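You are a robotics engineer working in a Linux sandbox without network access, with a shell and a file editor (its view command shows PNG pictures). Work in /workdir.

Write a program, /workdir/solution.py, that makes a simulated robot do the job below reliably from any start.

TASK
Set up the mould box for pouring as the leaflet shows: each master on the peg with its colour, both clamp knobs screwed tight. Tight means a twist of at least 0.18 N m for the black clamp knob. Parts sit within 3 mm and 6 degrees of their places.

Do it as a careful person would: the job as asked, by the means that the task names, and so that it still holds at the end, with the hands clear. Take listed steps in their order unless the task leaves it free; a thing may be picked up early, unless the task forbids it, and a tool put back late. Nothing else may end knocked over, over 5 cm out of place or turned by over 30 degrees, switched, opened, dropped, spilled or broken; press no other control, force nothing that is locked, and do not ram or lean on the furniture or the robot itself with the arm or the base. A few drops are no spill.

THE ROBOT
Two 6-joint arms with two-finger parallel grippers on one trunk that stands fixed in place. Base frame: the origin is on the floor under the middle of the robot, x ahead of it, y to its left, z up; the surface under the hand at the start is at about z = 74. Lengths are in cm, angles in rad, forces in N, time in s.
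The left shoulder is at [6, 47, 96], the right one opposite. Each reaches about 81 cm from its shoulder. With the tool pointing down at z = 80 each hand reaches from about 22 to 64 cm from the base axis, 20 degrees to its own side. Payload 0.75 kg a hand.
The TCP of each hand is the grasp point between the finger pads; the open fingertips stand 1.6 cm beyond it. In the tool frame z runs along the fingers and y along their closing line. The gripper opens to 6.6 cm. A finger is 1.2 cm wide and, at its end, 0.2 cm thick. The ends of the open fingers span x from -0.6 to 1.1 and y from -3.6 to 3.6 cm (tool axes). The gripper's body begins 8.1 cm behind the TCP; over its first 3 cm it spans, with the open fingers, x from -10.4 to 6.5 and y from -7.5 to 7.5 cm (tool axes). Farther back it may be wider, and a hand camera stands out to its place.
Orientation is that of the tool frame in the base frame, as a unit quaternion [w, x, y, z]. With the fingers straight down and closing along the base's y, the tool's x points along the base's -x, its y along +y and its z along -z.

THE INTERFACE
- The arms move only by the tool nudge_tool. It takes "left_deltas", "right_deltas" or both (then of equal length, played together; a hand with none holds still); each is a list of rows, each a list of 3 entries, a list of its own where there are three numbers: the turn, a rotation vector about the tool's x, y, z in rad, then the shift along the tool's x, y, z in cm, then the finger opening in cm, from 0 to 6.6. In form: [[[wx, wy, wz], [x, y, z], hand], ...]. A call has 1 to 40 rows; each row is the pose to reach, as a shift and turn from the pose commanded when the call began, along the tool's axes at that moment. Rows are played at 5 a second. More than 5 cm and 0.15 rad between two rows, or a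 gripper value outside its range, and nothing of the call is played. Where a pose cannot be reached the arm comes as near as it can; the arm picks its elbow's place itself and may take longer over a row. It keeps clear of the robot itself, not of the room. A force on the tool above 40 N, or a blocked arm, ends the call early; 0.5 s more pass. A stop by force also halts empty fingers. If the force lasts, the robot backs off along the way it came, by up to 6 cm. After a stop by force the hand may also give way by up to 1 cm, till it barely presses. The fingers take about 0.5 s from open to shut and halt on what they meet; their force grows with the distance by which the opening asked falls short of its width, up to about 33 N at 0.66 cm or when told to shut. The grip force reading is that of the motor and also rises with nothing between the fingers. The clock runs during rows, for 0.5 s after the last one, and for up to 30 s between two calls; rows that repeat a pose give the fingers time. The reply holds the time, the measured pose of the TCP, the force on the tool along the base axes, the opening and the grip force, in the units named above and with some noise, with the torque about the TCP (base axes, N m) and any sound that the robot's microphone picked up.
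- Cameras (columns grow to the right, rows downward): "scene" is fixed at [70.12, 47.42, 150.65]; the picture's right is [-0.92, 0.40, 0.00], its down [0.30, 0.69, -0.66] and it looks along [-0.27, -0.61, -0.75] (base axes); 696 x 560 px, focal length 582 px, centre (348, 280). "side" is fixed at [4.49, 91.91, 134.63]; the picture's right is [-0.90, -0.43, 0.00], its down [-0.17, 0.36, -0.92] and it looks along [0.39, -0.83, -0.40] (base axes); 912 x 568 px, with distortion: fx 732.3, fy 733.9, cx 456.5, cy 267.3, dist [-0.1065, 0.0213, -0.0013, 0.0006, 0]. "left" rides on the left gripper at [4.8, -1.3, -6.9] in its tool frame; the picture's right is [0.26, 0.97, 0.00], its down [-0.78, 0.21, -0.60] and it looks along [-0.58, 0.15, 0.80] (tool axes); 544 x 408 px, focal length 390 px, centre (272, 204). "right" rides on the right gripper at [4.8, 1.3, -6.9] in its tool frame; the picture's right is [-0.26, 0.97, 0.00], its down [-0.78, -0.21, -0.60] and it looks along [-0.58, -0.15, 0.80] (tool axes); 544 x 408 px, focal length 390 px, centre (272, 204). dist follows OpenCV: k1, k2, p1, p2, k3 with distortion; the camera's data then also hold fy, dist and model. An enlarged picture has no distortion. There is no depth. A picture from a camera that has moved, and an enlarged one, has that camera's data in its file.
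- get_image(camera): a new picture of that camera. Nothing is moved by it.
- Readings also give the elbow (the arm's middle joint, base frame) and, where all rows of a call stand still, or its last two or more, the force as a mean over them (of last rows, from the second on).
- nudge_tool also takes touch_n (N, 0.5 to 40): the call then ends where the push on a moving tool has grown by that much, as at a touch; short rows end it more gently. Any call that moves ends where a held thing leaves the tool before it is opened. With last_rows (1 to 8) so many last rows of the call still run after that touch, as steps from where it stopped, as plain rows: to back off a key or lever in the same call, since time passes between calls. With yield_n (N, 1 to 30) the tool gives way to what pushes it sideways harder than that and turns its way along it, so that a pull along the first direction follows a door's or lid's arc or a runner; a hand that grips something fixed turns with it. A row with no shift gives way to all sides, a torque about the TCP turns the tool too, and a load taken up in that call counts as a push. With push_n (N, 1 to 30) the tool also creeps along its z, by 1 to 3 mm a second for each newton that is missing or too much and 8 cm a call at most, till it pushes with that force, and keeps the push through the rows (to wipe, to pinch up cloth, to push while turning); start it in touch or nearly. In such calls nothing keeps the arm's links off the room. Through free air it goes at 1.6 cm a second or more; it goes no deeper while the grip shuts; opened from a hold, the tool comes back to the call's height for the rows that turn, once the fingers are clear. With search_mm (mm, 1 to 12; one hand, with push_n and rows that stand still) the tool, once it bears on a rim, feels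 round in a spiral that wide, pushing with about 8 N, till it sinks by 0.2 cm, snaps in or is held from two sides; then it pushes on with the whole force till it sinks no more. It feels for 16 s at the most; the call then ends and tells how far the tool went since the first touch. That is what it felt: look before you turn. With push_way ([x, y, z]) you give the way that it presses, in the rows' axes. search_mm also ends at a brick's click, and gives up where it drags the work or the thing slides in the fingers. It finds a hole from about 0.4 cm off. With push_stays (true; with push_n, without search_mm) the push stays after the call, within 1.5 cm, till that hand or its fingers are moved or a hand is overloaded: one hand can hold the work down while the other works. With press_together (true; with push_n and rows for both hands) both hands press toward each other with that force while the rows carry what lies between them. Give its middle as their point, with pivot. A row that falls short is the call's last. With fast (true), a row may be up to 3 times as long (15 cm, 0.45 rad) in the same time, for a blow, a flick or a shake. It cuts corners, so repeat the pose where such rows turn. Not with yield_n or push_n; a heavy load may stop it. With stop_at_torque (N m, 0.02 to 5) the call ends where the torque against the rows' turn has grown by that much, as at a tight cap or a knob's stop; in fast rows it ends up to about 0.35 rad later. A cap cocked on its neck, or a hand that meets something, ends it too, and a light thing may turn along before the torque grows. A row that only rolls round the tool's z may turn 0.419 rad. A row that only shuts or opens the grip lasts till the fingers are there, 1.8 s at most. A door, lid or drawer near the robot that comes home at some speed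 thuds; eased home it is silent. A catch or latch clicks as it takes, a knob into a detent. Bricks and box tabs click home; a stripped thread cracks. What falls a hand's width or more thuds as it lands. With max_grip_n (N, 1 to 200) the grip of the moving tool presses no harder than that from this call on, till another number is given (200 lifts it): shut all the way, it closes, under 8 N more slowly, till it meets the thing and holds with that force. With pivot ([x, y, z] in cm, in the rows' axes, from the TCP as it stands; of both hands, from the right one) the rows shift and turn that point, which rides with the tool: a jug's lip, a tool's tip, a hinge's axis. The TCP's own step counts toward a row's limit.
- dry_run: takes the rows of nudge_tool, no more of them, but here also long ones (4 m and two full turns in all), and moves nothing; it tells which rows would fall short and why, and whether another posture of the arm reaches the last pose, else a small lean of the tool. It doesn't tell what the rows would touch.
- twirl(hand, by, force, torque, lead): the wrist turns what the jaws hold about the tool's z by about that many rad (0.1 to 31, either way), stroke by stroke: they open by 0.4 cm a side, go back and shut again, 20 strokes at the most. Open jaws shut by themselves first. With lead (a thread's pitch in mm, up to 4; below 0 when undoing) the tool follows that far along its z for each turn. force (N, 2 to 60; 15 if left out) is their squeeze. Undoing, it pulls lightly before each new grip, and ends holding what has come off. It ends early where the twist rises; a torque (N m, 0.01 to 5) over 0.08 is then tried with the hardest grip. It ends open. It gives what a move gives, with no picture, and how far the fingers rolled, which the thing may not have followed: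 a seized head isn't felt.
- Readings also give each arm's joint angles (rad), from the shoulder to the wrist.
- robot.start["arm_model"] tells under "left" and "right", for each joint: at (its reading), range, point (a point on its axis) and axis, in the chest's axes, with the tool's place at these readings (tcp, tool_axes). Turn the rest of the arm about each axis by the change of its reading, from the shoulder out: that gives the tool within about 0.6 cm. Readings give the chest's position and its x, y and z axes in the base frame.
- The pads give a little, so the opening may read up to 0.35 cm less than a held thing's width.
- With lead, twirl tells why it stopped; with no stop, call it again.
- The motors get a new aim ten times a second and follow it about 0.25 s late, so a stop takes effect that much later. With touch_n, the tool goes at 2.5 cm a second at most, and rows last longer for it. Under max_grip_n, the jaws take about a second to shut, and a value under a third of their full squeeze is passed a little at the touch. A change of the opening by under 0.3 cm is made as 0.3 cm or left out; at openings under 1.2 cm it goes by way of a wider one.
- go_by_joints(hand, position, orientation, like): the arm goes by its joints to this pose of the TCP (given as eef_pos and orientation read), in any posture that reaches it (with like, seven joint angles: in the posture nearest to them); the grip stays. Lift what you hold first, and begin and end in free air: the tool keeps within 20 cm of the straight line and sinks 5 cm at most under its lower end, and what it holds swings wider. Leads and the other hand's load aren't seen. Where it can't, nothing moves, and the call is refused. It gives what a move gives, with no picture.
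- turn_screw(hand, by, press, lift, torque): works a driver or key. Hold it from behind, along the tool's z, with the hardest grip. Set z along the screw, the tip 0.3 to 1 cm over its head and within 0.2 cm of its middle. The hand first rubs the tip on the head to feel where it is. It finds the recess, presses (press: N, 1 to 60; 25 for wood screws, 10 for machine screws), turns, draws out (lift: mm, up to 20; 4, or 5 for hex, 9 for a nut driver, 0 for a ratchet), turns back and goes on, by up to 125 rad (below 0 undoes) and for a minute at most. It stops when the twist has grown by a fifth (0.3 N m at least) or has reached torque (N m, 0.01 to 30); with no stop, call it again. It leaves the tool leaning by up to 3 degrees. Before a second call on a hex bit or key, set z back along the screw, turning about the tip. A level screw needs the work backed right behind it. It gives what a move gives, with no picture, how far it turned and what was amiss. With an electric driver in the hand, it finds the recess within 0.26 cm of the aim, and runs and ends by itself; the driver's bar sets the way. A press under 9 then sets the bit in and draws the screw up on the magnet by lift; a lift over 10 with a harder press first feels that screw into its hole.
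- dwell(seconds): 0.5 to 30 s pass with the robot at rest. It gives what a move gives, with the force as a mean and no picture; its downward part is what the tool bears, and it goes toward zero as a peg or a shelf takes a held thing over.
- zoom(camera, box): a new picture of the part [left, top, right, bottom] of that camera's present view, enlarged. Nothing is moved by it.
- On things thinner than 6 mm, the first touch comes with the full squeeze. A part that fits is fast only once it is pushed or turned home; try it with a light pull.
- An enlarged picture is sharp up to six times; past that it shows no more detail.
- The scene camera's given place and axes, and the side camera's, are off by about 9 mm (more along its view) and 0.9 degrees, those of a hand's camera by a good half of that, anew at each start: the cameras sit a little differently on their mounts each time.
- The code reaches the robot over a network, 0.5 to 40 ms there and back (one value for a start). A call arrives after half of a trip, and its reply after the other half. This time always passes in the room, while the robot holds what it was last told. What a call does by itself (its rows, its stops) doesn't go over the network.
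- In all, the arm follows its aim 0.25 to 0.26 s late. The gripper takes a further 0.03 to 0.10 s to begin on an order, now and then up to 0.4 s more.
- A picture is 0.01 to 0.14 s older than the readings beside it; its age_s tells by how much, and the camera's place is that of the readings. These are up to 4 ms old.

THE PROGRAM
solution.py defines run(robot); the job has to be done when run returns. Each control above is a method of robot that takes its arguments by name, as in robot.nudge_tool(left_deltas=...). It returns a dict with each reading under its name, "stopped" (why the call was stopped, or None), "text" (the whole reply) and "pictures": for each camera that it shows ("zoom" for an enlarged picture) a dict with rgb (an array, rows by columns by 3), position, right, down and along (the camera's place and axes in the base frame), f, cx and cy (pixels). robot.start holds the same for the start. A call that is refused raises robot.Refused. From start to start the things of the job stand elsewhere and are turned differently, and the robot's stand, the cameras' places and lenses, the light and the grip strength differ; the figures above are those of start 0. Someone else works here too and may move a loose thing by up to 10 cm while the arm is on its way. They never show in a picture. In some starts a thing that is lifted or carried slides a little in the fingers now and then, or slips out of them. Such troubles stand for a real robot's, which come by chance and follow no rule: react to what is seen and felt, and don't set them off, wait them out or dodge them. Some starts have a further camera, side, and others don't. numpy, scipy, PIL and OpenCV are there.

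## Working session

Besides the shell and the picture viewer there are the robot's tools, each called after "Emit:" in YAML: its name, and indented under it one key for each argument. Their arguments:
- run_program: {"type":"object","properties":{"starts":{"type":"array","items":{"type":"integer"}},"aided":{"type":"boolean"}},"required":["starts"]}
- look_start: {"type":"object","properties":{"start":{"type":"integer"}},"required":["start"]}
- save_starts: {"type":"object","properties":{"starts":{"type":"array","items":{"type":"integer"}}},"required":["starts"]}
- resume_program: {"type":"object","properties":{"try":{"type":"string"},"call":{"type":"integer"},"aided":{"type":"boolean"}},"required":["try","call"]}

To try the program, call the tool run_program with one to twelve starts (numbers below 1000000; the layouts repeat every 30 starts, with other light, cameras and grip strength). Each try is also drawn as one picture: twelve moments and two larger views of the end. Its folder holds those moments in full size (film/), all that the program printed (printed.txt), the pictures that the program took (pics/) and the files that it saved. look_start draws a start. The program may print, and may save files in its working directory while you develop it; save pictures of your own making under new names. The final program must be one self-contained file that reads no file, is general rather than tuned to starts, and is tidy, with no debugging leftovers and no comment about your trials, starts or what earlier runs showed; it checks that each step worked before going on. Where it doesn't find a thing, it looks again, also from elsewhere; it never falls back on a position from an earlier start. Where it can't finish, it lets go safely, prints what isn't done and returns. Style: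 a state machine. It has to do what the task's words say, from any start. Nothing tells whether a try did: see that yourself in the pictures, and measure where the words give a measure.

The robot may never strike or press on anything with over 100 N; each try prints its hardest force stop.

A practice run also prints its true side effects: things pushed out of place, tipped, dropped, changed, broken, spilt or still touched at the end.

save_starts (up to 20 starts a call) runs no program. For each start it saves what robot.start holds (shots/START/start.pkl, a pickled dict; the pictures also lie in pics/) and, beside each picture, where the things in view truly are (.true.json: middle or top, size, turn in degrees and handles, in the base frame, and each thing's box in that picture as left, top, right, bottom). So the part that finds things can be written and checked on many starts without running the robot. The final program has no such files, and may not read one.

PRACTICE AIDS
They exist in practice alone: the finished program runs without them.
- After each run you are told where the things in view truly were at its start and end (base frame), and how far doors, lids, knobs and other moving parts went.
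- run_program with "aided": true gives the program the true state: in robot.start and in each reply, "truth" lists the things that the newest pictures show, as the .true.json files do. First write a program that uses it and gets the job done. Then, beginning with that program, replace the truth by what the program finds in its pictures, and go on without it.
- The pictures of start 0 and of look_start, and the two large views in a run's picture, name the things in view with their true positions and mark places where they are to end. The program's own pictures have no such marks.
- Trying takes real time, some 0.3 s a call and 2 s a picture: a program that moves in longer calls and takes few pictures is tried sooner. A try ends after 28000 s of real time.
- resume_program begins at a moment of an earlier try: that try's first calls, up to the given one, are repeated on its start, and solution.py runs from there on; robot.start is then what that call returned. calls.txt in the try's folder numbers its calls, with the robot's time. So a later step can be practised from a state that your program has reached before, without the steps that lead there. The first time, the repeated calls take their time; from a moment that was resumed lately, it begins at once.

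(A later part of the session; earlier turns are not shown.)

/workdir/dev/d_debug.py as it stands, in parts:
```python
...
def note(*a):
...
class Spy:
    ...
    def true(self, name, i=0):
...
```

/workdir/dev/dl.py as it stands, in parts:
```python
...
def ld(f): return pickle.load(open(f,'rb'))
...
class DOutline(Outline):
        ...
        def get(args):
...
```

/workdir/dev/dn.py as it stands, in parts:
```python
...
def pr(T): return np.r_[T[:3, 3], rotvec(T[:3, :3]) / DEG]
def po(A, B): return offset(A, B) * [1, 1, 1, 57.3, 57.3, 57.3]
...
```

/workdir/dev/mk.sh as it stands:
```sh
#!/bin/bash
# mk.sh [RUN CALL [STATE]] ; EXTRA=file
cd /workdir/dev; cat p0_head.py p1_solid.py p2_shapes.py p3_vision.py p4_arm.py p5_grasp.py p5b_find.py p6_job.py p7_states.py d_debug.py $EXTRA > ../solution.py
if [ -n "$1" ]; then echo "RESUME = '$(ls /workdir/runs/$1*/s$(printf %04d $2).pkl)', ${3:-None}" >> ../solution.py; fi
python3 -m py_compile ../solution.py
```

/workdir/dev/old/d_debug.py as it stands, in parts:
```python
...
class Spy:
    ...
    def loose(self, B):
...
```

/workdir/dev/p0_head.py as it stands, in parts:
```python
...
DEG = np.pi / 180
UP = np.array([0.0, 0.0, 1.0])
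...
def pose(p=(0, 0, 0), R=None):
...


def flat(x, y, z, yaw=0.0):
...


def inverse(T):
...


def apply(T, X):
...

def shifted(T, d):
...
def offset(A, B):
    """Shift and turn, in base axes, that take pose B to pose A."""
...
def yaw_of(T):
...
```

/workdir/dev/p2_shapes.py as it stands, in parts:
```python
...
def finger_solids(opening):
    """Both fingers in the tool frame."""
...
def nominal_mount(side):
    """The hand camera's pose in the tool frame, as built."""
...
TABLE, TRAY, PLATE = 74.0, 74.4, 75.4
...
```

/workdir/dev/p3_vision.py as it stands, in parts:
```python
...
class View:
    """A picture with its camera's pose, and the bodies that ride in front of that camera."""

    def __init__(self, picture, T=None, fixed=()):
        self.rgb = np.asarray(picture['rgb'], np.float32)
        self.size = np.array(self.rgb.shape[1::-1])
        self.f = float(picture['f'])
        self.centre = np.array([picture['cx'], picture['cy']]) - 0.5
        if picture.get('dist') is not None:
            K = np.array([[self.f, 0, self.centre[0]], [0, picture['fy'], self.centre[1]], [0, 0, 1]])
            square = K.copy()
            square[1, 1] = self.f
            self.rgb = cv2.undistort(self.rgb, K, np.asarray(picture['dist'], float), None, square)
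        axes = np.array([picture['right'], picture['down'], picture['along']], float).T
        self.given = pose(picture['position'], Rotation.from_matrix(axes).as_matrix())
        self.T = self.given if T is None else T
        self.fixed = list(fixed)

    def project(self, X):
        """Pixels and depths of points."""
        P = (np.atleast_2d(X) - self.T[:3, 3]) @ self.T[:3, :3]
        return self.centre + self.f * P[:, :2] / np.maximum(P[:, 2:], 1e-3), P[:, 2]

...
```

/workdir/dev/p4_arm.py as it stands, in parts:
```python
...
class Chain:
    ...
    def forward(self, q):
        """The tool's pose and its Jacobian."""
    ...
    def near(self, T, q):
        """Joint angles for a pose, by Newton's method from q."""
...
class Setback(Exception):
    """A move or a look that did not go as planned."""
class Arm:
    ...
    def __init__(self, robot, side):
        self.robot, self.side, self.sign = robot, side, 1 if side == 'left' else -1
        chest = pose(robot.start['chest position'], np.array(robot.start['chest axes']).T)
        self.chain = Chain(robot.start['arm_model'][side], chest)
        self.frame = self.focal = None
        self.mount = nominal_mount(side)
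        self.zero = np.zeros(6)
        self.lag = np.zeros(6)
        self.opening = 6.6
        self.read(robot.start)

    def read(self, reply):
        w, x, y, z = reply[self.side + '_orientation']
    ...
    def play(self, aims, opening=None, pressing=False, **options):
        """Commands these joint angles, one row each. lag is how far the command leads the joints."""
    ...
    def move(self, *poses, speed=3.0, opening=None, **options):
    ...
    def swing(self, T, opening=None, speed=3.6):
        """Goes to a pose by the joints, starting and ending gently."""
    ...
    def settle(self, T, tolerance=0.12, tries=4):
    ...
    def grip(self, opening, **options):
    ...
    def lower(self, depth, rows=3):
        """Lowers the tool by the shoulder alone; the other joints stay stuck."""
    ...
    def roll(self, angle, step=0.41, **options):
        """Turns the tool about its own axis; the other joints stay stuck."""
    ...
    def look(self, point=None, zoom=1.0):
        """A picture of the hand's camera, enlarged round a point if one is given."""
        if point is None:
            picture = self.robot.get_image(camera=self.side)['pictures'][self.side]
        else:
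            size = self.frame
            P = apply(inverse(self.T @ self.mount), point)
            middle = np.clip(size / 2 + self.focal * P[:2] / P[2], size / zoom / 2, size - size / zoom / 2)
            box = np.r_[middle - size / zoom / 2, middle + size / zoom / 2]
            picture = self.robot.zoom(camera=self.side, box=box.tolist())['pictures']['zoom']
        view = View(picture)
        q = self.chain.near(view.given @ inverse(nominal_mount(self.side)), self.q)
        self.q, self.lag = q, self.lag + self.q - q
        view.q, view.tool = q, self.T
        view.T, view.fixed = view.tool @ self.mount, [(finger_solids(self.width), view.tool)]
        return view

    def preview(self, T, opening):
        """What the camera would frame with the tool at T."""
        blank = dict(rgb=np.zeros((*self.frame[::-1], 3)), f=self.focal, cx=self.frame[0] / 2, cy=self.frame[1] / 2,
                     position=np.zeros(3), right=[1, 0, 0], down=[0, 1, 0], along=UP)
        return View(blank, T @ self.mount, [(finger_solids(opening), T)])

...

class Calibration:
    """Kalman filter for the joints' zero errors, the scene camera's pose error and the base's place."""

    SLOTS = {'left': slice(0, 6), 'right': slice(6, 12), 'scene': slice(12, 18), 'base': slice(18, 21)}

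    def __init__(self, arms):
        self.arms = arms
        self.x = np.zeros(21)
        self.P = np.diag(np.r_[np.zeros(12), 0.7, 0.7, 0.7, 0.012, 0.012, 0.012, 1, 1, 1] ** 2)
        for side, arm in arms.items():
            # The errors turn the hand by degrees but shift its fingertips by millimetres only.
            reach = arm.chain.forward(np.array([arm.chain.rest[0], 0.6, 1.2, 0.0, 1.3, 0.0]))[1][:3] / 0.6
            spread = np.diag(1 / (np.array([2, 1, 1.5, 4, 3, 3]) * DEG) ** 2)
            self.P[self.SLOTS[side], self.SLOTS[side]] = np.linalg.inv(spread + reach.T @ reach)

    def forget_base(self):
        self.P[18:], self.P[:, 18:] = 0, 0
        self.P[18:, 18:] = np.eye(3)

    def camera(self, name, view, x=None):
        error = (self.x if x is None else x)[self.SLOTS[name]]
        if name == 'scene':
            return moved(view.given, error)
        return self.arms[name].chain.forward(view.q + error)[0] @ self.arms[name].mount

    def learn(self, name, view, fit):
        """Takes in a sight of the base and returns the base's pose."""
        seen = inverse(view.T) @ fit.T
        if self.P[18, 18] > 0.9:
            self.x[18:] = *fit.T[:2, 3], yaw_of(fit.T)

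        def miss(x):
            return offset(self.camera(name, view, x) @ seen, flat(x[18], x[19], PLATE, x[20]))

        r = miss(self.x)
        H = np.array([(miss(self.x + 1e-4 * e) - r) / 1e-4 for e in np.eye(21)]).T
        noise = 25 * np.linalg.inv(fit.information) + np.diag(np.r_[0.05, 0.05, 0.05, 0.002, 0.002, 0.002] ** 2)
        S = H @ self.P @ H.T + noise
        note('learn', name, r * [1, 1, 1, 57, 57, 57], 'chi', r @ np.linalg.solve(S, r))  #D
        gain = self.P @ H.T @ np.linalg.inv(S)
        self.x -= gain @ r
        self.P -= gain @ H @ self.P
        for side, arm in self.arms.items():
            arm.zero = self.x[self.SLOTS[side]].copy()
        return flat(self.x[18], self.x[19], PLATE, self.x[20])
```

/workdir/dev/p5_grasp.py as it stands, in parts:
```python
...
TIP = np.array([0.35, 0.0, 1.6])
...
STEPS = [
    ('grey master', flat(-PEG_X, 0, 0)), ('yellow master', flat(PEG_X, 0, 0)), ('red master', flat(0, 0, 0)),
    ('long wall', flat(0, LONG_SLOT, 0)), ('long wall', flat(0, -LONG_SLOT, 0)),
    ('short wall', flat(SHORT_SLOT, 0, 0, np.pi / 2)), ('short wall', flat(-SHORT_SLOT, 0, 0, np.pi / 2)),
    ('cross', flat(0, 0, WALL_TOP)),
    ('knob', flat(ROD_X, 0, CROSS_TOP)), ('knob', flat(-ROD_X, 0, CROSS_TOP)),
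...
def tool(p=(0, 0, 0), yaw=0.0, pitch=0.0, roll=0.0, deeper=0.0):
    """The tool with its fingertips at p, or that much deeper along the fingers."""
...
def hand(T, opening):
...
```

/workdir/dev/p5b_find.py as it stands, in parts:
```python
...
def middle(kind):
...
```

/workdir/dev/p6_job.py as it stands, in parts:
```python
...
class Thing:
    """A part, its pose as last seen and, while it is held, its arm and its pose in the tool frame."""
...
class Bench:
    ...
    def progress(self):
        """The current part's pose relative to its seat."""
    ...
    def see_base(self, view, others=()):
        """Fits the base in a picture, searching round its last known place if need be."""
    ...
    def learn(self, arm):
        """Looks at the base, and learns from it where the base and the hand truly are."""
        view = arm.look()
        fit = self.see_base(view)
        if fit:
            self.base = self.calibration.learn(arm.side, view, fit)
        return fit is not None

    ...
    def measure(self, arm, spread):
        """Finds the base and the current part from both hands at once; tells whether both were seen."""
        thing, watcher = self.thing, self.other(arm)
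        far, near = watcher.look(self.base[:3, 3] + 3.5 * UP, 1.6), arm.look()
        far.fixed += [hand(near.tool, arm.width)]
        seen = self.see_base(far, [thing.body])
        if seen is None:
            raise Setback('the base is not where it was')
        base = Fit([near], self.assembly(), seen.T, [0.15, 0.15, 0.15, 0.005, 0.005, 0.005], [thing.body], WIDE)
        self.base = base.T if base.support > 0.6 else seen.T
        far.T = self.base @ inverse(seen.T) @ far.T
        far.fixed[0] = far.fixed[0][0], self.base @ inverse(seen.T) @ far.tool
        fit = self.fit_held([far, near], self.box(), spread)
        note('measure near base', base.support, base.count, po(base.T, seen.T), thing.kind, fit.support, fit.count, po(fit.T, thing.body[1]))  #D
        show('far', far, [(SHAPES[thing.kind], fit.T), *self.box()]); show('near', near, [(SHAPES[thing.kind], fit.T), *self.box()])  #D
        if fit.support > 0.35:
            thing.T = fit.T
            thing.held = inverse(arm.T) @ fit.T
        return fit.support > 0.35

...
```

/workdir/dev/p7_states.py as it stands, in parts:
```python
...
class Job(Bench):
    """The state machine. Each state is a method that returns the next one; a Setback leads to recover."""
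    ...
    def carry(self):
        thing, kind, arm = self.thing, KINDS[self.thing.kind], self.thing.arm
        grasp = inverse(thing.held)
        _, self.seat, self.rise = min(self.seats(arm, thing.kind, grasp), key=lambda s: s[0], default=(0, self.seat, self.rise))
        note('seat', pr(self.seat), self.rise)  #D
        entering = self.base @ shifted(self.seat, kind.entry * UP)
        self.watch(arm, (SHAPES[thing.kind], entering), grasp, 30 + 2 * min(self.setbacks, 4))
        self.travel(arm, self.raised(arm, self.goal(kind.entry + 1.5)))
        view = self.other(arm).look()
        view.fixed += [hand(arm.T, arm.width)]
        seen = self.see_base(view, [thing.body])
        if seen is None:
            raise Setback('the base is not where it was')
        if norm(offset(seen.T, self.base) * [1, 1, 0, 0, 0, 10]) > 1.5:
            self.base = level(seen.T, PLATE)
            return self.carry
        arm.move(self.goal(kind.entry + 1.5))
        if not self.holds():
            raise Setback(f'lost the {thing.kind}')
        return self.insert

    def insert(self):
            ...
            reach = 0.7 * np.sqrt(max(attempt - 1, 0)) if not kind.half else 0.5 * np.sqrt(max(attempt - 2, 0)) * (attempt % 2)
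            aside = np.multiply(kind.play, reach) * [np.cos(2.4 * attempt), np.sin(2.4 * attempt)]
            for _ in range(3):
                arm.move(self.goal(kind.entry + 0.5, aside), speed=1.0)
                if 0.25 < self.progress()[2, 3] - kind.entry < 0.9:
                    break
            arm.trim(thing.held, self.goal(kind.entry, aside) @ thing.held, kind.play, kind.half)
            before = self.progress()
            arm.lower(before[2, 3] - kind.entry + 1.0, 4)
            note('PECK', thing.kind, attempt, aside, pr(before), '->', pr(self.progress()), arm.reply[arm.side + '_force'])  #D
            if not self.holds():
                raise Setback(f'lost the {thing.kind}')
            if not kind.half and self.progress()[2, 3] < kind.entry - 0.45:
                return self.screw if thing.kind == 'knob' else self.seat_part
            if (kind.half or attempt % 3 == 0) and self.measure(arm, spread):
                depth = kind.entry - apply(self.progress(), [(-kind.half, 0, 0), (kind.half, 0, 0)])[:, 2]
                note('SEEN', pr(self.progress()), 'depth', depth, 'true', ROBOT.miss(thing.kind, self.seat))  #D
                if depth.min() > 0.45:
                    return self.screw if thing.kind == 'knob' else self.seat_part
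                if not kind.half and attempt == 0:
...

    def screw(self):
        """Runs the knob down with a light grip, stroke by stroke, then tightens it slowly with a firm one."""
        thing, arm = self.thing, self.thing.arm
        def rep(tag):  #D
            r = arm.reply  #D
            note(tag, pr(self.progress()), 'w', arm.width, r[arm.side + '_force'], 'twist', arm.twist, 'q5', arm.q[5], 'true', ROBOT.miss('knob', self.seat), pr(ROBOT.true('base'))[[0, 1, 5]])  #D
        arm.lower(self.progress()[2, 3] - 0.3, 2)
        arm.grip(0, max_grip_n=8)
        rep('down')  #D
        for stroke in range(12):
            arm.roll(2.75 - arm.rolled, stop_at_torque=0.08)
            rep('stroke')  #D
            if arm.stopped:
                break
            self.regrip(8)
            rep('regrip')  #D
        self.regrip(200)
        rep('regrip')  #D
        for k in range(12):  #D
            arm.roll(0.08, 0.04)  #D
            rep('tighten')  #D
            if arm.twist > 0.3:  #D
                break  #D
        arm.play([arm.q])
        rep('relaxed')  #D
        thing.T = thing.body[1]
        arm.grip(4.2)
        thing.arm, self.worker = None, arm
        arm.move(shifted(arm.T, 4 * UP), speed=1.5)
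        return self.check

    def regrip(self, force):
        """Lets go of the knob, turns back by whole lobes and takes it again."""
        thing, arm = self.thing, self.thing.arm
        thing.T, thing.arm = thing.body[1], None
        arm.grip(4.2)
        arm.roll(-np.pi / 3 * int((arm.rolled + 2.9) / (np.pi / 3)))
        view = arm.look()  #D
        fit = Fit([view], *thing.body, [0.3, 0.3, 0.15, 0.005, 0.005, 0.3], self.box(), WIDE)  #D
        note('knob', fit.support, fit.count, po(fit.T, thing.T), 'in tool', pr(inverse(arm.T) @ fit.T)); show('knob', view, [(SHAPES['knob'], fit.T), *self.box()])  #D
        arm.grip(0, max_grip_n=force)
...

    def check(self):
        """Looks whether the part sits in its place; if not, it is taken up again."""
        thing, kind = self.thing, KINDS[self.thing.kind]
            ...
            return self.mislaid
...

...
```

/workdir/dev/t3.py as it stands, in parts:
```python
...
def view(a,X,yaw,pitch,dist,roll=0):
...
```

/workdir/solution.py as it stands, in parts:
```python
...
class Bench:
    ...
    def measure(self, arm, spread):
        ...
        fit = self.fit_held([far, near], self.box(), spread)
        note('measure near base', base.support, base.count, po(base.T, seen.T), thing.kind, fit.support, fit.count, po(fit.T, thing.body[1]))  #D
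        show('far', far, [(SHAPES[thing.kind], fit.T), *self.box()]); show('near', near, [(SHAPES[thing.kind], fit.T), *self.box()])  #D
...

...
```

View /workdir/pics/a.png

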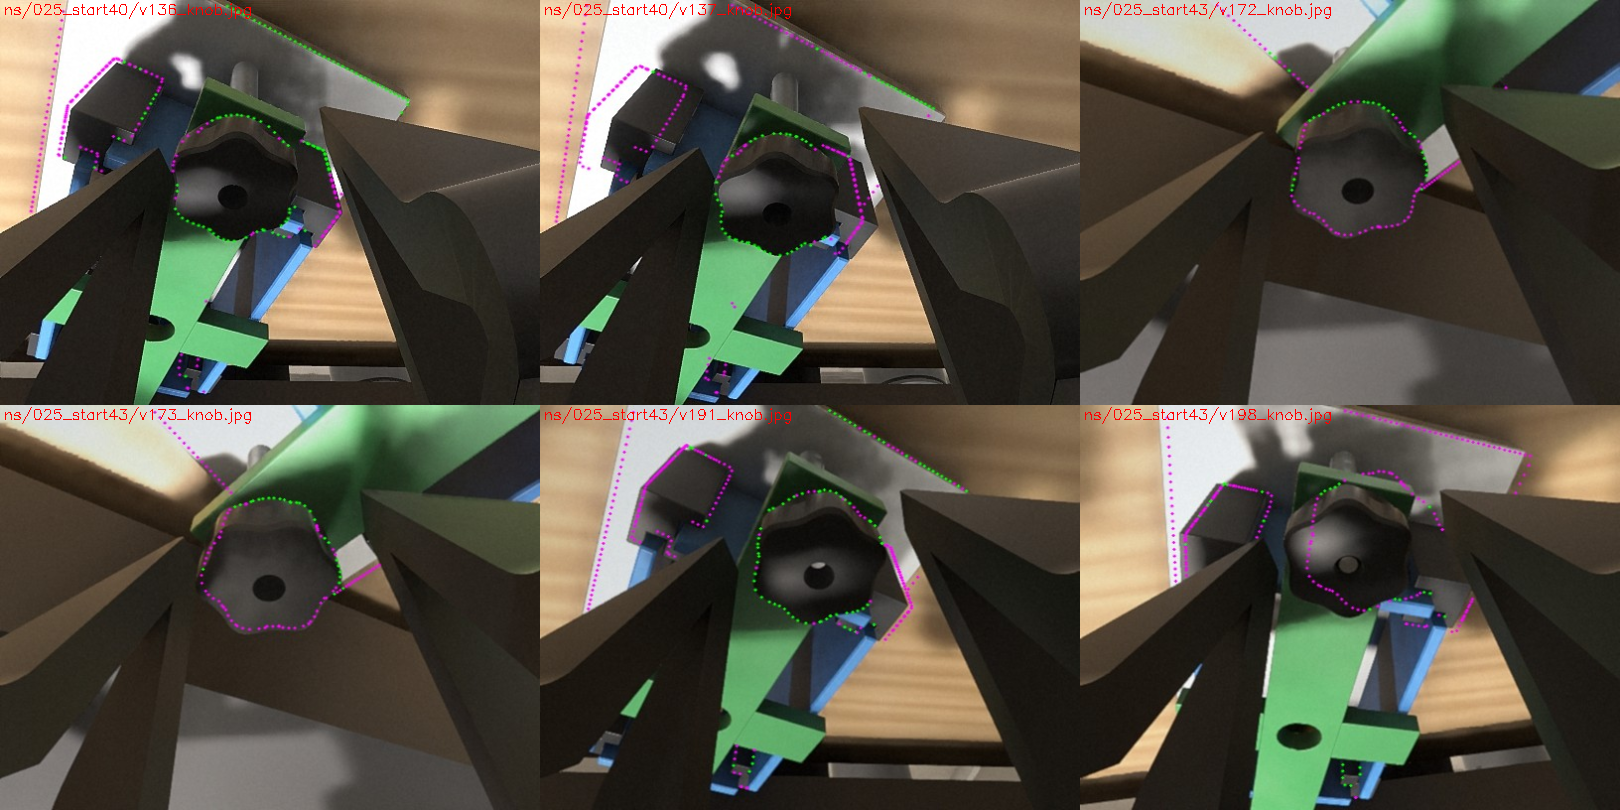

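```bash
cd /workdir; grep -l search_mm dev/*.py runs/*/solution.py | tr '\n' ' '; f() { W=175 ./l $1 $2 $3| grep "PECK\|SEEN\|measure near\|in hand\|seat \[" | sed 's/measure near base/M/' | head -$4; }; echo; echo 42 knob; f 025_start42 590 672 22; echo 42 wall; f 025_start42 255 353 16; echo 43 cross; f 025_start43 370 516 22
```

```text
dev/tc.py runs/016_start2/solution.py 
42 knob
 599.4 in hand 2.78 0.803 76 [-0.14 -0.02 0.11 0.12 -0.04 -0.]
 599.4 seat [-8.45 0. 6. 0. 0. -60.] 0.0
 605.2 M 0.556 163 [-0.04 -0.01 0.08 -0. -0.04 0.09] knob 0.773 97 [-0.01 -0.02 0.02 0. 0.01 -0.]
 609.7 PECK knob 0 [0. 0.] [0.1 -0.15 2.21 -0.34 -0.27 0.14] -> [0.08 -0.06 1.23 0.41 0.51 0.17] [-5.9, -5.4, 9.8]
 609.7 M 0.596 168 [-0.22 0.06 -0.02 0.03 -0.06 0.13] knob 0.787 94 [-0. 0. 0. 0.01 0. 0.]
 609.7 SEEN [0.09 -0. 1.3 0.35 0.47 0.29] depth [0.1 0.1] true [0.09 -0.13 1.3 -0. -0. -120.]
 622.2 PECK knob 1 [-0. 0.] [0.12 -0.11 2.05 -0.32 -0.25 0.03] -> [0.05 -0.1 1.41 0.12 0.38 0.04] [-4.1, -4.8, 8.6]
 630.7 PECK knob 2 [0.01 -0.07] [0.11 -0.18 2.22 -0.48 -0.19 0.17] -> [0.05 -0.11 1.4 -0.13 0.37 0.23] [-0.7, -2.1, 7.7]
 634.9 PECK knob 3 [0.06 0.08] [0.19 0.01 1.89 -0.07 -0.26 -0.31] -> [0.1 0.14 1.27 0.23 0.14 -0.41] [-3.4, -4.6, 7.6]
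 634.9 M 0.625 168 [-0.2 0.06 -0.01 0.02 -0.07 0.14] knob 0.781 96 [0.04 0.06 -0.12 0.52 -0.17 0.01]
 634.9 SEEN [0.05 -0.08 1.22 0.01 -0.27 -0.46] depth [0.18 0.18] true [0.1 -0.03 1.2 -0. -0. -121.]
 639.2 PECK knob 4 [-0.12 -0.02] [-0.08 -0.12 1.91 -0.35 -0.27 0.17] -> [-0.21 0.06 1.23 0.2 0.4 0.05] [-2.7, -2.5, 5.0]
 642.7 PECK knob 5 [0.12 -0.08] [0.18 -0.2 1.89 -0.17 -0.16 -0.] -> [0.02 -0.06 1.14 0.33 0.6 -0.12] [-2.1, -3.1, 3.1]
 644.7 PECK knob 6 [-0.04 0.15] [0.1 0.05 2.17 -0.32 -0.13 0.17] -> [-0.04 0.36 1.3 0.49 0.55 0.33] [-2.9, -3.5, 7.1]
 644.7 M 0.7 215 [-0.15 0.01 0.12 0.12 -0.04 0.1] knob 0.677 96 [-0. 0. 0. -0. 0. -0.]
 644.7 SEEN [0.05 0.4 1.22 0.32 0.63 0.36] depth [0.18 0.18] true [0.18 0.4 1.3 -0. -0. -119.]
 648.9 PECK knob 7 [-0.08 -0.15] [-0.01 -0.21 1.88 -0.06 -0.26 -0.1] -> [-0.1 -0.03 1.01 0.46 0.25 -0.03] [-1.6, -2.4, 3.0]
 653.1 PECK knob 8 [0.17 0.06] [0.28 -0.08 2.06 -0.54 -0.43 -0.35] -> [0.09 -0.05 1.01 0.02 0.25 -0.43] [-1.5, -2.6, 3.5]
 656.5 PECK knob 9 [-0.18 0.08] [-0.11 0.02 1.86 0.07 -0.46 0.11] -> [-0.19 0.09 1.14 0.48 -0. 0.01] [0.3, 1.4, 2.8]
 656.5 M 0.828 192 [-0.16 0.03 0.11 0.15 0.03 -0.03] knob 0.663 98 [0. 0. 0. 0.01 0. 0.]
 656.5 SEEN [-0.18 0.09 1.22 0.26 0.04 0.21] depth [0.18 0.18] true [-0.05 0.13 1.3 -0. -0. -119.]
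 663.1 PECK knob 10 [0.09 -0.19] [0.19 -0.34 2.29 -0.35 -0.06 -0.62] -> [0.06 -0.16 1.06 0.61 0.82 -0.92] [-5.2, -6.3, 2.4]
42 wall
 261.4 in hand 0.38 0.929 85 [0.02 -0. 0.03 0.04 0.15 -0.2]
 261.4 seat [0. 3.83 0. 0. 0. 0.] 0.0
 270.2 M 0.915 225 [-0.21 0.03 -0.24 -0.54 0.05 0.09] long wall 0.743 268 [-0.14 0.21 0.05 1.25 -0.56 -0.11]
 273.5 PECK long wall 0 [0. 0.] [-0.13 0.08 5.08 0.05 0.37 -0.02] -> [0.06 -0.06 4.37 -0.6 -0.47 -0.04] [-3.6, 6.1, 10.8]
 273.5 M 0.877 230 [-0.26 0.03 -0.14 -0.46 0.18 -0.14] long wall 0.731 253 [0.05 -0.03 -0.04 -0.16 -0.07 -0.01]
 273.5 SEEN [-0.06 -0.07 4.24 -0.51 0.09 0.02] depth [0.19 0.21] true [-0.09 0.07 4.2 -0. -0. -180.]
 277.5 PECK long wall 1 [-0. 0.] [-0.03 0.04 4.76 0.22 -0.07 0.19] -> [0.05 -0.12 4.22 -0.05 -0.48 0.17] [-1.6, 2.7, 5.4]
 277.5 M 0.896 227 [-0.24 0.04 -0.14 -0.42 0.19 -0.15] long wall 0.732 254 [0.09 -0.03 -0. -0.07 -0.29 -0.05]
 277.5 SEEN [-0.11 -0.11 4.21 -0.07 0.04 0.09] depth [0.22 0.23] true [-0.09 0.07 4.2 -0. -0. -180.]
 286.8 PECK long wall 2 [0. -0.] [-0.29 0.27 5.85 0.6 0.49 0.01] -> [-0.02 -0.18 4.08 -0.84 -1.09 0.09] [-0.2, 2.6, 0.7]
 286.8 M 0.859 216 [-0.2 0.01 -0.15 -0.34 0.18 -0.16] long wall 0.743 249 [-0.1 0.01 -0.03 -0.34 0.06 0.13]
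 286.8 SEEN [0.03 -0.14 4.03 -0.39 -0.82 0.1] depth [0.49 0.34] true [-0.09 0.07 3.9 -0. -0. -180.]
 292.5 PECK long wall 3 [0.03 0.03] [-0.1 0.16 5.07 0.13 0.07 -0.19] -> [-0.09 0.07 4.44 -0.29 -0.13 0.02] [-1.9, 4.7, 3.6]
 292.5 M 0.896 233 [-0.21 0.07 -0.15 -0.5 0.16 -0.07] long wall 0.727 260 [0.01 -0. 0.05 0.13 -0.13 -0.04]
 292.5 SEEN [-0.2 0.13 4.45 -0.65 -0.09 -0.14] depth [0. -0.02] true [-0.27 0.21 4.4 -0. -0. -180.]
 295.2 PECK long wall 4 [-0. -0.] [-0.15 0.15 5.16 0.25 0.35 -0.14] -> [0.14 -0.13 3.98 -0.41 -0.38 -0.21] [0.3, 0.6, 0.9]
43 cross
 376.3 in hand 0.39 1.0 45 [-0.01 0.01 -0.05 -0.13 -0.18 -0.01]
 376.3 seat [-6.04 0. 0. -0. -0. -90.] 2.0
 382.0 M 0.869 239 [-0.18 -0.12 -0.09 -0.01 0.16 0.02] short wall 0.844 109 [0.06 -0. 0.06 -0.3 -0.36 1.06]
 391.1 PECK short wall 0 [0. 0.] [-0.08 -0.16 5.14 -0.26 0.08 0.64] -> [0.15 0.04 3.48 0.75 -0.88 0.65] [-1.3, 2.3, 2.3]
 391.1 M 0.884 284 [-0.21 -0.08 -0.09 -0.28 0.25 0.23] short wall 0.921 76 [0.01 0. -0.1 -0.04 -0.29 -0.59]
 391.1 SEEN [0.1 0.03 3.37 0.48 -0.9 -0.01] depth [1.12 1.02] true [0.03 0.08 3.3 -0. -0. -180.]
 395.4 M 0.879 342 [-0.18 -0.09 -0.1 -0.08 0.26 0.07] short wall 0.742 97 [0.07 0.01 -0.02 1.09 -1.45 0.28]
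 407.9 in hand 4.76 0.961 228 [0.18 0.21 -0.09 0.13 -0.92 -0.6]
 407.9 seat [0. 0. 5.2 0. 0. 0.] 0.0
 416.7 M 0.747 99 [-0.01 0.1 0.17 0. 0.03 -0.09] cross 0.907 440 [-0.13 0.26 -0.09 2.04 0.46 -0.7]
 430.3 PECK cross 0 [0. 0.] [0.07 -0.23 3.1 -0.53 0.47 -0.16] -> [0.11 -0.13 2.16 0.15 0.33 -0.09] [-4.2, -7.1, 10.6]
 430.3 M 0.719 207 [-0.05 0.1 0.14 0.32 0.05 -0.28] cross 0.918 440 [-0. 0.02 -0.02 0.77 0.3 0.01]
 430.3 SEEN [0.16 -0.28 2.25 -0.3 -0.01 0.08] depth [-0.05 -0.05] true [0.25 -0.33 2.2 -0. -0. -179.]
 434.6 PECK cross 1 [-0. 0.] [-0.02 -0.04 2.53 0.05 0.22 -0.02] -> [0. -0.04 2.19 0.16 0.19 0.36] [-2.3, -5.7, 6.9]
 434.6 M 0.754 204 [-0.03 0.08 0.13 0.38 0. -0.3] cross 0.901 443 [0. 0. 0. 0.11 -0.04 -0.1]
 434.6 SEEN [0.07 -0.16 2.22 -0.06 0.15 0.23] depth [-0.04 0.] true [0.08 -0.18 2.1 -0. -0. -179.]
 441.8 PECK cross 2 [0. -0.] [0. -0.15 2.72 -0.64 -0.32 -0.15] -> [0.06 -0. 2.17 -0.06 -0.32 -0.27] [-2.0, -6.5, 7.1]
 441.8 M 0.699 215 [-0.03 0.07 0.17 0.37 0.14 -0.27] cross 0.92 435 [0. -0.01 0. -0.27 0.03 0.11]
 441.8 SEEN [0.06 -0.09 2.2 0.12 -0.12 -0.24] depth [0.01 -0.02] true [0.08 -0.18 2.1 0. 0. 180.]
 449.1 PECK cross 3 [0.03 0.04] [0.02 -0.04 2.6 -0.19 0.04 0.24] -> [0.03 -0.14 2.18 -0.17 0.14 0.1] [0.1, -1.5, 6.1]
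 449.1 M 0.704 204 [-0.03 0.1 0.15 0.37 0.04 -0.34] cross 0.927 441 [-0. -0.01 0. 0.14 0.06 -0.03]
 449.1 SEEN [0.07 -0.24 2.25 -0.19 -0. 0.18] depth [-0.05 -0.05] true [0.12 -0.28 2.2 -0. -0. -179.]
```

```bash
cd /workdir; cat > dev/k1.py <<'E'
exec(open('/workdir/dev/dn.py').read())
import re
r,a,b=sys.argv[1],int(sys.argv[2]),int(sys.argv[3])
last=None
for n in range(a,b):
    f=glob.glob(f'/workdir/runs/{r}/v{n:03d}*.pkl')[0]; d=ld(f)
    if 'base' in f: 
        B=d['poses'][0]; print('far base',pr(B)[[0,1,2,5]].round(2),end=' ')
        inv=inverse(d['view']['T'])
    if 'far' in f: print('part in far', (apply(inverse(d['view']['T']),d['poses'][0][:3,3])).round(2),end=' ')
    if 'near' in f: print('near base',pr(d['poses'][1])[[0,1,2,5]].round(2),'tool',d['view']['tool'][:3,3].round(2))
E
./l 025_start43 400 520 | grep "== "; python3 dev/k1.py 025_start43 115 150 | cut -c1-170
```

```text
 407.9 == carry call 343 cpu 53 v112
 416.7 == insert call 348 cpu 54 v113
 516.3 == recover call 497 cpu 62 v152
near base [ 28.79   0.01  75.52 157.57] tool [28.44  0.54 86.  ]
far base [ 28.82  -0.09  75.34 157.65] part in far [ 0.16 -2.15 28.14] near base [ 28.77   0.01  75.48 157.36] tool [28.56  0.57 84.61]
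far base [ 28.82  -0.1   75.34 157.64] part in far [ 0.2  -2.15 28.3 ] near base [ 28.78  -0.02  75.47 157.34] tool [28.6   0.4  84.56]
far base [ 28.8   -0.09  75.34 157.65] part in far [ 0.17 -2.2  28.37] near base [ 28.77  -0.02  75.51 157.38] tool [28.59  0.35 84.59]
far base [ 28.81  -0.09  75.34 157.65] part in far [ 0.18 -2.26 28.25] near base [ 28.78   0.01  75.5  157.31] tool [28.63  0.5  84.62]
far base [ 28.82  -0.07  75.34 157.67] part in far [ 0.14 -2.29 28.36] near base [ 28.8    0.01  75.49 157.38] tool [28.61  0.41 84.6 ]
far base [ 28.83  -0.08  75.36 157.65] part in far [ 0.1  -2.38 28.24] near base [ 28.78  -0.03  75.51 157.36] tool [28.6   0.55 84.62]
far base [ 28.82  -0.1   75.37 157.62] part in far [ 0.2  -2.35 28.36] near base [ 28.76  -0.01  75.5  157.34] tool [28.67  0.43 84.6 ]
far base [ 28.82  -0.09  75.37 157.61] part in far [ 0.21 -2.38 28.29] near base [ 28.77  -0.01  75.53 157.3 ] tool [28.7   0.52 84.62]
far base [ 28.82  -0.08  75.36 157.64] part in far [ 0.16 -2.4  28.34] near base [ 28.76  -0.01  75.5  157.3 ] tool [28.64  0.46 84.62]
far base [ 28.82  -0.09  75.35 157.66] part in far [ 0.27 -2.39 28.47] near base [ 28.77   0.01  75.48 157.39] tool [28.75  0.34 84.59]
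far base [ 28.82  -0.08  75.36 157.65] part in far [ 0.14 -2.42 28.38] near base [ 28.77   0.01  75.49 157.36] tool [28.64  0.44 84.62]
far base [ 28.81  -0.11  75.37 157.63] 
```

```bash
cd /workdir; cat > dev/k2.py <<'E'
exec(open('/workdir/dev/dn.py').read())
for n in range(0,30,3):
    s=ld(f'/workdir/shots/{n}/start.pkl'); out=[]
    for side in ('left','right'):
        w,x,y,z=s[side+'_orientation']; T=pose(s[side+'_eef_pos'],Rotation.from_quat([x,y,z,w]).as_matrix())
        v=View(s['pictures'][side]); out.append(po(inverse(T)@v.given,nominal_mount(side)))
    print(n,*out, s['pictures']['left']['f'], s['pictures']['left'].get('age_s'))
print(s['left_eef_pos'],s['left_orientation'],s['pictures']['left']['position'])
E
python3 dev/k2.py; grep -n "nudge\|get_image\|zoom" runs/025_start43/calls.txt | sed -n '355,368p' | cut -c1-220
```

```text
0 [ 0.01  0.05  0.01 -0.02  0.06  0.02] [-0.08  0.06 -0.04 -0.02  0.04  0.12] 390.4 0.035
3 [ 0.03  0.04  0.03 -0.05  0.02  0.05] [-0.05  0.09 -0.05  0.01  0.01 -0.02] 390.4 0.072
6 [-0.02 -0.01  0.02 -0.03  0.08 -0.15] [ 0.02 -0.02 -0.02  0.04  0.02 -0.11] 390.4 0.047
9 [-0.01  0.06  0.01  0.08 -0.03  0.06] [-0.12  0.03 -0.07  0.12 -0.07  0.01] 390.4 0.033
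12 [-0.01  0.05  0.02  0.05 -0.03 -0.11] [-0.1   0.02 -0.03  0.04 -0.08 -0.08] 390.4 0.039
15 [-0.08  0.    0.02  0.07  0.05 -0.1 ] [-0.06 -0.08 -0.06  0.11 -0.01 -0.01] 390.4 0.043
18 [ 0.02  0.04  0.03  0.06 -0.06  0.02] [ 0.01  0.03 -0.04  0.07 -0.05 -0.06] 390.4 0.032
21 [-0.07  0.05  0.04 -0.   -0.07  0.01] [-0.22 -0.12  0.15  0.15 -0.03  0.02] 390.4 0.033
24 [-0.06  0.01  0.03 -0.09 -0.11 -0.02] [-0.07 -0.07 -0.05  0.07 -0.02 -0.02] 390.4 0.029
27 [-0.07 -0.    0.01  0.05 -0.06 -0.04] [-0.02 -0.1  -0.02  0.03 -0.11 -0.  ] 390.4 0.04
[32.52, 13.76, 101.54] [-0.004, 0.002, 1.0, 0.007] [ 27.84  12.39 108.5 ]
355:355 421.2 s nudge_tool
356:356 422.0 s nudge_tool
357:357 422.8 s nudge_tool
358:358 423.5 s nudge_tool
359:359 424.2 s nudge_tool
360:360 425.0 s nudge_tool
361:361 425.7 s nudge_tool
362:362 426.5 s nudge_tool
363:363 427.2 s nudge_tool
364:364 428.2 s nudge_tool
365:365 428.9 s nudge_tool
366:366 430.3 s nudge_tool
367:367 430.3 s zoom
368:368 430.4 s get_image
```

```bash
cd /workdir/dev; cat > t13.py <<'E'
def run(robot):
    job = Job(robot)
    for side, arm in job.arms.items():
        for T in (tool((33, 30 * arm.sign, 94)), tool((40, 15 * arm.sign, 92), 1.5, 0.3), tool((40, 15 * arm.sign, 92), -1.0, -0.2)):
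            arm.swing(T); out = []
            for k in range(2):
                r = arm.reply if k == 0 else robot.dwell(seconds=0.5)
                w, x, y, z = r[side + '_orientation']; X = pose(r[side + '_eef_pos'], Rotation.from_quat([x, y, z, w]).as_matrix())
                g = robot.get_image(camera=side); v = View(g['pictures'][side])
                out.append(po(inverse(X) @ v.given, nominal_mount(side)))
            print(side[0], *out)
        arm.swing(tool((33, 30 * arm.sign, 94)))
    print(list(g.keys()))
E
EXTRA=t13.py ./mk.sh
```

```text
(no output)
```

Emit:
run_program:
  starts: [21]
  aided: true

```text
start 21: the program ran to its end; ended at 35 s after 26 calls; force stops 0; side effects: none; picture: runs/026_start21/film.png
truly, at the start (base frame, cm): mould box base middle [57.4, -5.2, 78.4], turned -94.0 degrees; grey nozzle master middle [48.0, 15.8, 76.1], turned -90.0 degrees; red nose master middle [48.0, 28.2, 76.2], turned -90.0 degrees; yellow tank master middle [48.0, 22.0, 76.2], turned -90.0 degrees; long mould wall middle [66.0, 25.5, 77.0], turned -90.0 degrees; short mould wall middle [55.5, 27.5, 77.0], turned -90.0 degrees; long mould wall middle [61.0, 25.5, 77.0], turned -90.0 degrees; short mould wall middle [55.5, 17.5, 77.0], turned -90.0 degrees; green clamp cross middle [61.6, -29.4, 75.7], turned -91.0 degrees; orange pouring cup middle [48.7, -23.2, 76.3], turned -91.0 degrees; black clamp knob middle [48.6, -30.0, 75.2], turned -91.0 degrees; black clamp knob middle [48.5, -36.2, 75.2], turned -91.0 degrees; cream mould tray middle [56.0, 22.0, 74.7], turned -90.0 degrees; grey mould tray middle [54.6, -29.3, 74.8], turned -91.0 degrees; blue t-shirt middle [53.7, 50.8, 78.6], its own corners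 (two of the hem, then the upper outer ends) [[54.3, 53.5, 78.6], [44.5, 49.6, 74.1], [52.2, 53.3, 74.1], [60.3, 39.2, 74.1]], the middle of its top edge [52.7, 47.7, 74.7], 12% lying open
truly, at the end (base frame, cm): mould box base middle [57.4, -5.2, 78.4], turned -94.0 degrees; grey nozzle master middle [48.0, 15.8, 76.1], turned -90.0 degrees; red nose master middle [48.0, 28.2, 76.2], turned -90.0 degrees; yellow tank master middle [48.0, 22.0, 76.2], turned -90.0 degrees; long mould wall middle [66.0, 25.5, 77.0], turned -90.0 degrees; short mould wall middle [55.5, 27.5, 77.0], turned -90.0 degrees; long mould wall middle [61.0, 25.5, 77.0], turned -90.0 degrees; short mould wall middle [55.5, 17.5, 77.0], turned -90.0 degrees; green clamp cross middle [61.6, -29.4, 75.7], turned -91.0 degrees; orange pouring cup middle [48.7, -23.2, 76.3], turned -91.0 degrees; black clamp knob middle [48.6, -30.0, 75.2], turned -91.0 degrees; black clamp knob middle [48.5, -36.2, 75.2], turned -91.0 degrees; grey mould tray middle [54.6, -29.3, 74.8], turned -91.0 degrees; cream mould tray middle [56.0, 22.0, 74.7], turned -90.0 degrees; blue t-shirt middle [53.7, 50.8, 78.6], its own corners (two of the hem, then the upper outer ends) [[54.3, 53.5, 78.6], [44.5, 49.6, 74.1], [52.2, 53.3, 74.1], [60.3, 39.2, 74.1]], the middle of its top edge [52.7, 47.7, 74.7], 12% lying open; yellow duster middle [49.3, -57.6, 75.6], its own corners [[53.8, -54.3, 74.1], [60.3, -63.0, 74.1], [39.9, -53.6, 74.5], [38.1, -50.3, 75.1]], 24% lying open
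l [-0.06  0.05  0.03  0.02 -0.    0.02] [-0.07  0.05  0.03  0.01  0.01  0.03]
l [-0.04 -0.06  0.02  0.01  0.06  0.01] [-0.04 -0.06  0.02  0.03  0.07  0.  ]
l [-0.04  0.12 -0.01  0.05 -0.06 -0.02] [-0.03  0.11 -0.01  0.04 -0.07 -0.02]
r [-0.24 -0.15  0.12  0.02 -0.08 -0.03] [-0.24 -0.15  0.12  0.02 -0.08 -0.02]
r [-0.14 -0.14  0.16 -0.08  0.03 -0.1 ] [-0.11 -0.14  0.13 -0.04  0.02 -0.  ]
r [-0.23 -0.03  0.11  0.03 -0.01 -0.07] [-0.23 -0.04  0.11  0.02 -0.01 -0.09]
['stopped', 'text', 'taken', 'truth', 'pictures']
```

```bash
cd /workdir/dev; cat > ed.py <<'E'
def sub(f,a,b,n=1):
    f='/workdir/dev/'+f
    s=open(f).read(); assert s.count(a)>=1,(f,a); open(f,'w').write(s.replace(a,b) if n==0 else s.replace(a,b,n))
def between(f,a,b,new):
    f='/workdir/dev/'+f
    s=open(f).read(); i=s.index(a); j=s.index(b,i); open(f,'w').write(s[:i]+new+s[j:])
E
python3 - <<'E'
from ed import *
f='p4_arm.py'
sub(f,'''        view = View(picture)
        q = self.chain.near(view.given @ inverse(nominal_mount(self.side)), self.q)
        self.q, self.lag = q, self.lag + self.q - q
        view.q, view.tool = q, self.T
        view.T, view.fixed = view.tool @ self.mount, [(finger_solids(self.width), view.tool)]
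        return view
''','''        return View(picture, self.T @ self.mount, [(finger_solids(self.width), self.T)])
''')
sub(f,'''        blank = dict(rgb=np.zeros((*self.frame[::-1], 3)), f=self.focal, cx=self.frame[0] / 2, cy=self.frame[1] / 2,
                     position=np.zeros(3), right=[1, 0, 0], down=[0, 1, 0], along=UP)
''','''        blank = dict(rgb=np.zeros((*self.frame[::-1], 3)), f=self.focal, cx=self.frame[0] / 2, cy=self.frame[1] / 2)
''')
sub(f,'''                self.lag = np.zeros(6)
                raise Setback(self.stopped)
''','''                self.lag = np.zeros(6)
                if 'torque' in self.stopped:
                    return
                raise Setback(self.stopped)
''')
between(f,'class Calibration:','        r = miss(self.x)','''class Calibration:
    """Kalman filter for the zero errors of both arms' joints and the base's place (x, y, yaw)."""

    SLOTS = {'left': slice(0, 6), 'right': slice(6, 12)}

    def __init__(self, arms):
        self.arms = arms
        self.x, self.P = np.zeros(15), np.eye(15)
        for side, arm in arms.items():
            # The errors turn the hand by degrees but shift its fingertips by millimetres only.
            reach = arm.chain.forward(np.array([arm.chain.rest[0], 0.6, 1.2, 0.0, 1.3, 0.0]))[1][:3] / 0.6
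            spread = np.diag(1 / (np.array([2, 1, 1.5, 4, 3, 3]) * DEG) ** 2)
            self.P[self.SLOTS[side], self.SLOTS[side]] = np.linalg.inv(spread + reach.T @ reach)

    def forget_base(self):
        self.P[12:], self.P[:, 12:] = 0, 0
        self.P[12:, 12:] = np.eye(3)

    def learn(self, arm, fit):
        """Takes in a sight of the base from where the arm stands, and returns the base's pose."""
        seen = inverse(arm.T) @ fit.T
        if self.P[12, 12] > 0.9:
            self.x[12:] = *fit.T[:2, 3], yaw_of(fit.T)

        def miss(x):
            return offset(arm.chain.forward(arm.q + x[self.SLOTS[arm.side]])[0] @ seen, flat(x[12], x[13], PLATE, x[14]))

''')
sub(f,"np.eye(21)","np.eye(15)")
sub(f,"note('learn', name,","note('learn', arm.side,")
sub(f,'''        for side, arm in self.arms.items():
            arm.zero = self.x[self.SLOTS[side]].copy()
        return flat(self.x[18], self.x[19], PLATE, self.x[20])
''','''        for side, each in self.arms.items():
            each.zero = self.x[self.SLOTS[side]].copy()
        return flat(self.x[12], self.x[13], PLATE, self.x[14])
''')
f='p3_vision.py'
sub(f,"def __init__(self, picture, T=None, fixed=()):","def __init__(self, picture, T, fixed):")
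between(f,"        if picture.get('dist')","\n    def project","        self.T, self.fixed = T, fixed\n")
f='p6_job.py'
sub(f,'''        view = arm.look()
        fit = self.see_base(view)
        if fit:
            self.base = self.calibration.learn(arm.side, view, fit)
''','''        fit = self.see_base(arm.look())
        if fit:
            self.base = self.calibration.learn(arm, fit)
''')
sub(f,"hand(near.tool, arm.width)","hand(arm.T, arm.width)")
sub(f,"inverse(seen.T) @ far.tool","inverse(seen.T) @ watcher.T")
f='p7_states.py'
sub(f,'''            arm.lower(before[2, 3] - kind.entry + 1.0, 4)
''','''            arm.lower(before[2, 3] - kind.entry + 1.0, 4)
            if 0.12 < kind.entry - self.progress()[2, 3] < 0.6:
                note('  again', pr(self.progress()), arm.reply[arm.side + '_force'])  #D
                arm.lower(0.9, 2)
''')
between(f,"    def screw(self):","    def check(self):",'''    def screw(self):
        """Runs the knob down stroke by stroke, with a grip so light that it slips before the thread is strained."""
        thing = self.thing
        if thing.arm:
            thing.arm, thing.T, self.worker = None, self.base @ shifted(self.seat, 0.6 * UP), thing.arm
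        for _ in range(10):
            self.take_knob(-2.85, 8)
            self.turn_knob(5.7, 0.13, stop_at_torque=0.1)
            if self.worker.stopped:
                return self.tighten
        return self.tighten

    def rep(self, tag):  #D
        arm = self.worker; r = arm.reply; k = inverse(arm.T) @ self.base @ self.seat  #D
        note(tag, 'rod in tool', k[:3, 3], 'tilt', k[:2, 2] / DEG, 'w', arm.width, r[arm.side + '_force'], 'twist', arm.twist, 'roll', arm.rolled, 'true', ROBOT.miss('knob', self.seat), pr(ROBOT.true('base'))[[0, 1, 5]])  #D

    def take_knob(self, rolled, force):
        """Lets go of the knob, rolls the hand to this angle, centres the fingertips on the rod and grips again."""
        arm = self.worker
        arm.grip(4.4)
        arm.roll(rolled - arm.rolled)
        self.measure(arm, np.diag(np.square([0.1, 0.1, 0.3, 0.005, 0.005, 0.5])))
        T = tool(apply(self.base @ self.seat, 0.45 * UP), yaw_of(arm.T) + np.pi)
        arm.settle(T, 0.15, 3)
        self.rep('open')  #D
        arm.grip(0, max_grip_n=force)
        self.rep('taken')  #D
        if abs(arm.width - 2.75) > 0.3:
            raise Setback('missed the knob')

    def turn_knob(self, angle, step, **options):
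        """Turns the hand clockwise about the fingertips' middle."""
        arm, count = self.worker, int(angle / step) + 1
        poses = [arm.T @ pose(TIP) @ flat(0, 0, 0, angle * k / count) @ pose(-TIP) for k in range(1, count + 1)]
        arm.move(*poses, speed=4, **options)
        self.rep('turned')  #D

    def tighten(self):
        arm = self.worker
        self.take_knob(-1.0, 200)
        for k in range(14):
            arm.roll(0.04, 0.04)
            self.rep('tighten')  #D
            if arm.twist > 0.3:
                break
        else:
            return self.screw
        arm.play([arm.q])
        self.rep('relaxed')  #D
        arm.grip(4.4)
        arm.move(shifted(arm.T, 4 * UP), speed=1.5)
        self.loose.remove(self.thing)
        self.done.add(self.step)
        return self.next_step

''')
E
cat > t14.py <<'E'
STEPS[:] = STEPS[7:]
_t = Job.tighten
def tighten(self):
    s = _t(self)
    if s == self.next_step and self.step == 2:
        arm = self.worker; self.thing = Thing('knob', self.base @ self.seat); self.done.discard(2)
        arm.move(shifted(arm.T, -3.5 * UP), speed=1.5); self.take_knob(-1.0, 200); arm.lower(1.2)
        for k in range(25):
            arm.roll(0.05, 0.05); self.rep('STRIP')
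        arm.play([arm.q]); arm.grip(4.4); arm.move(shifted(arm.T, 4 * UP), speed=1.5)
        return None
    return s
Job.tighten = tighten
E
EXTRA=t14.py ./mk.sh
```

```text
(no output)
```

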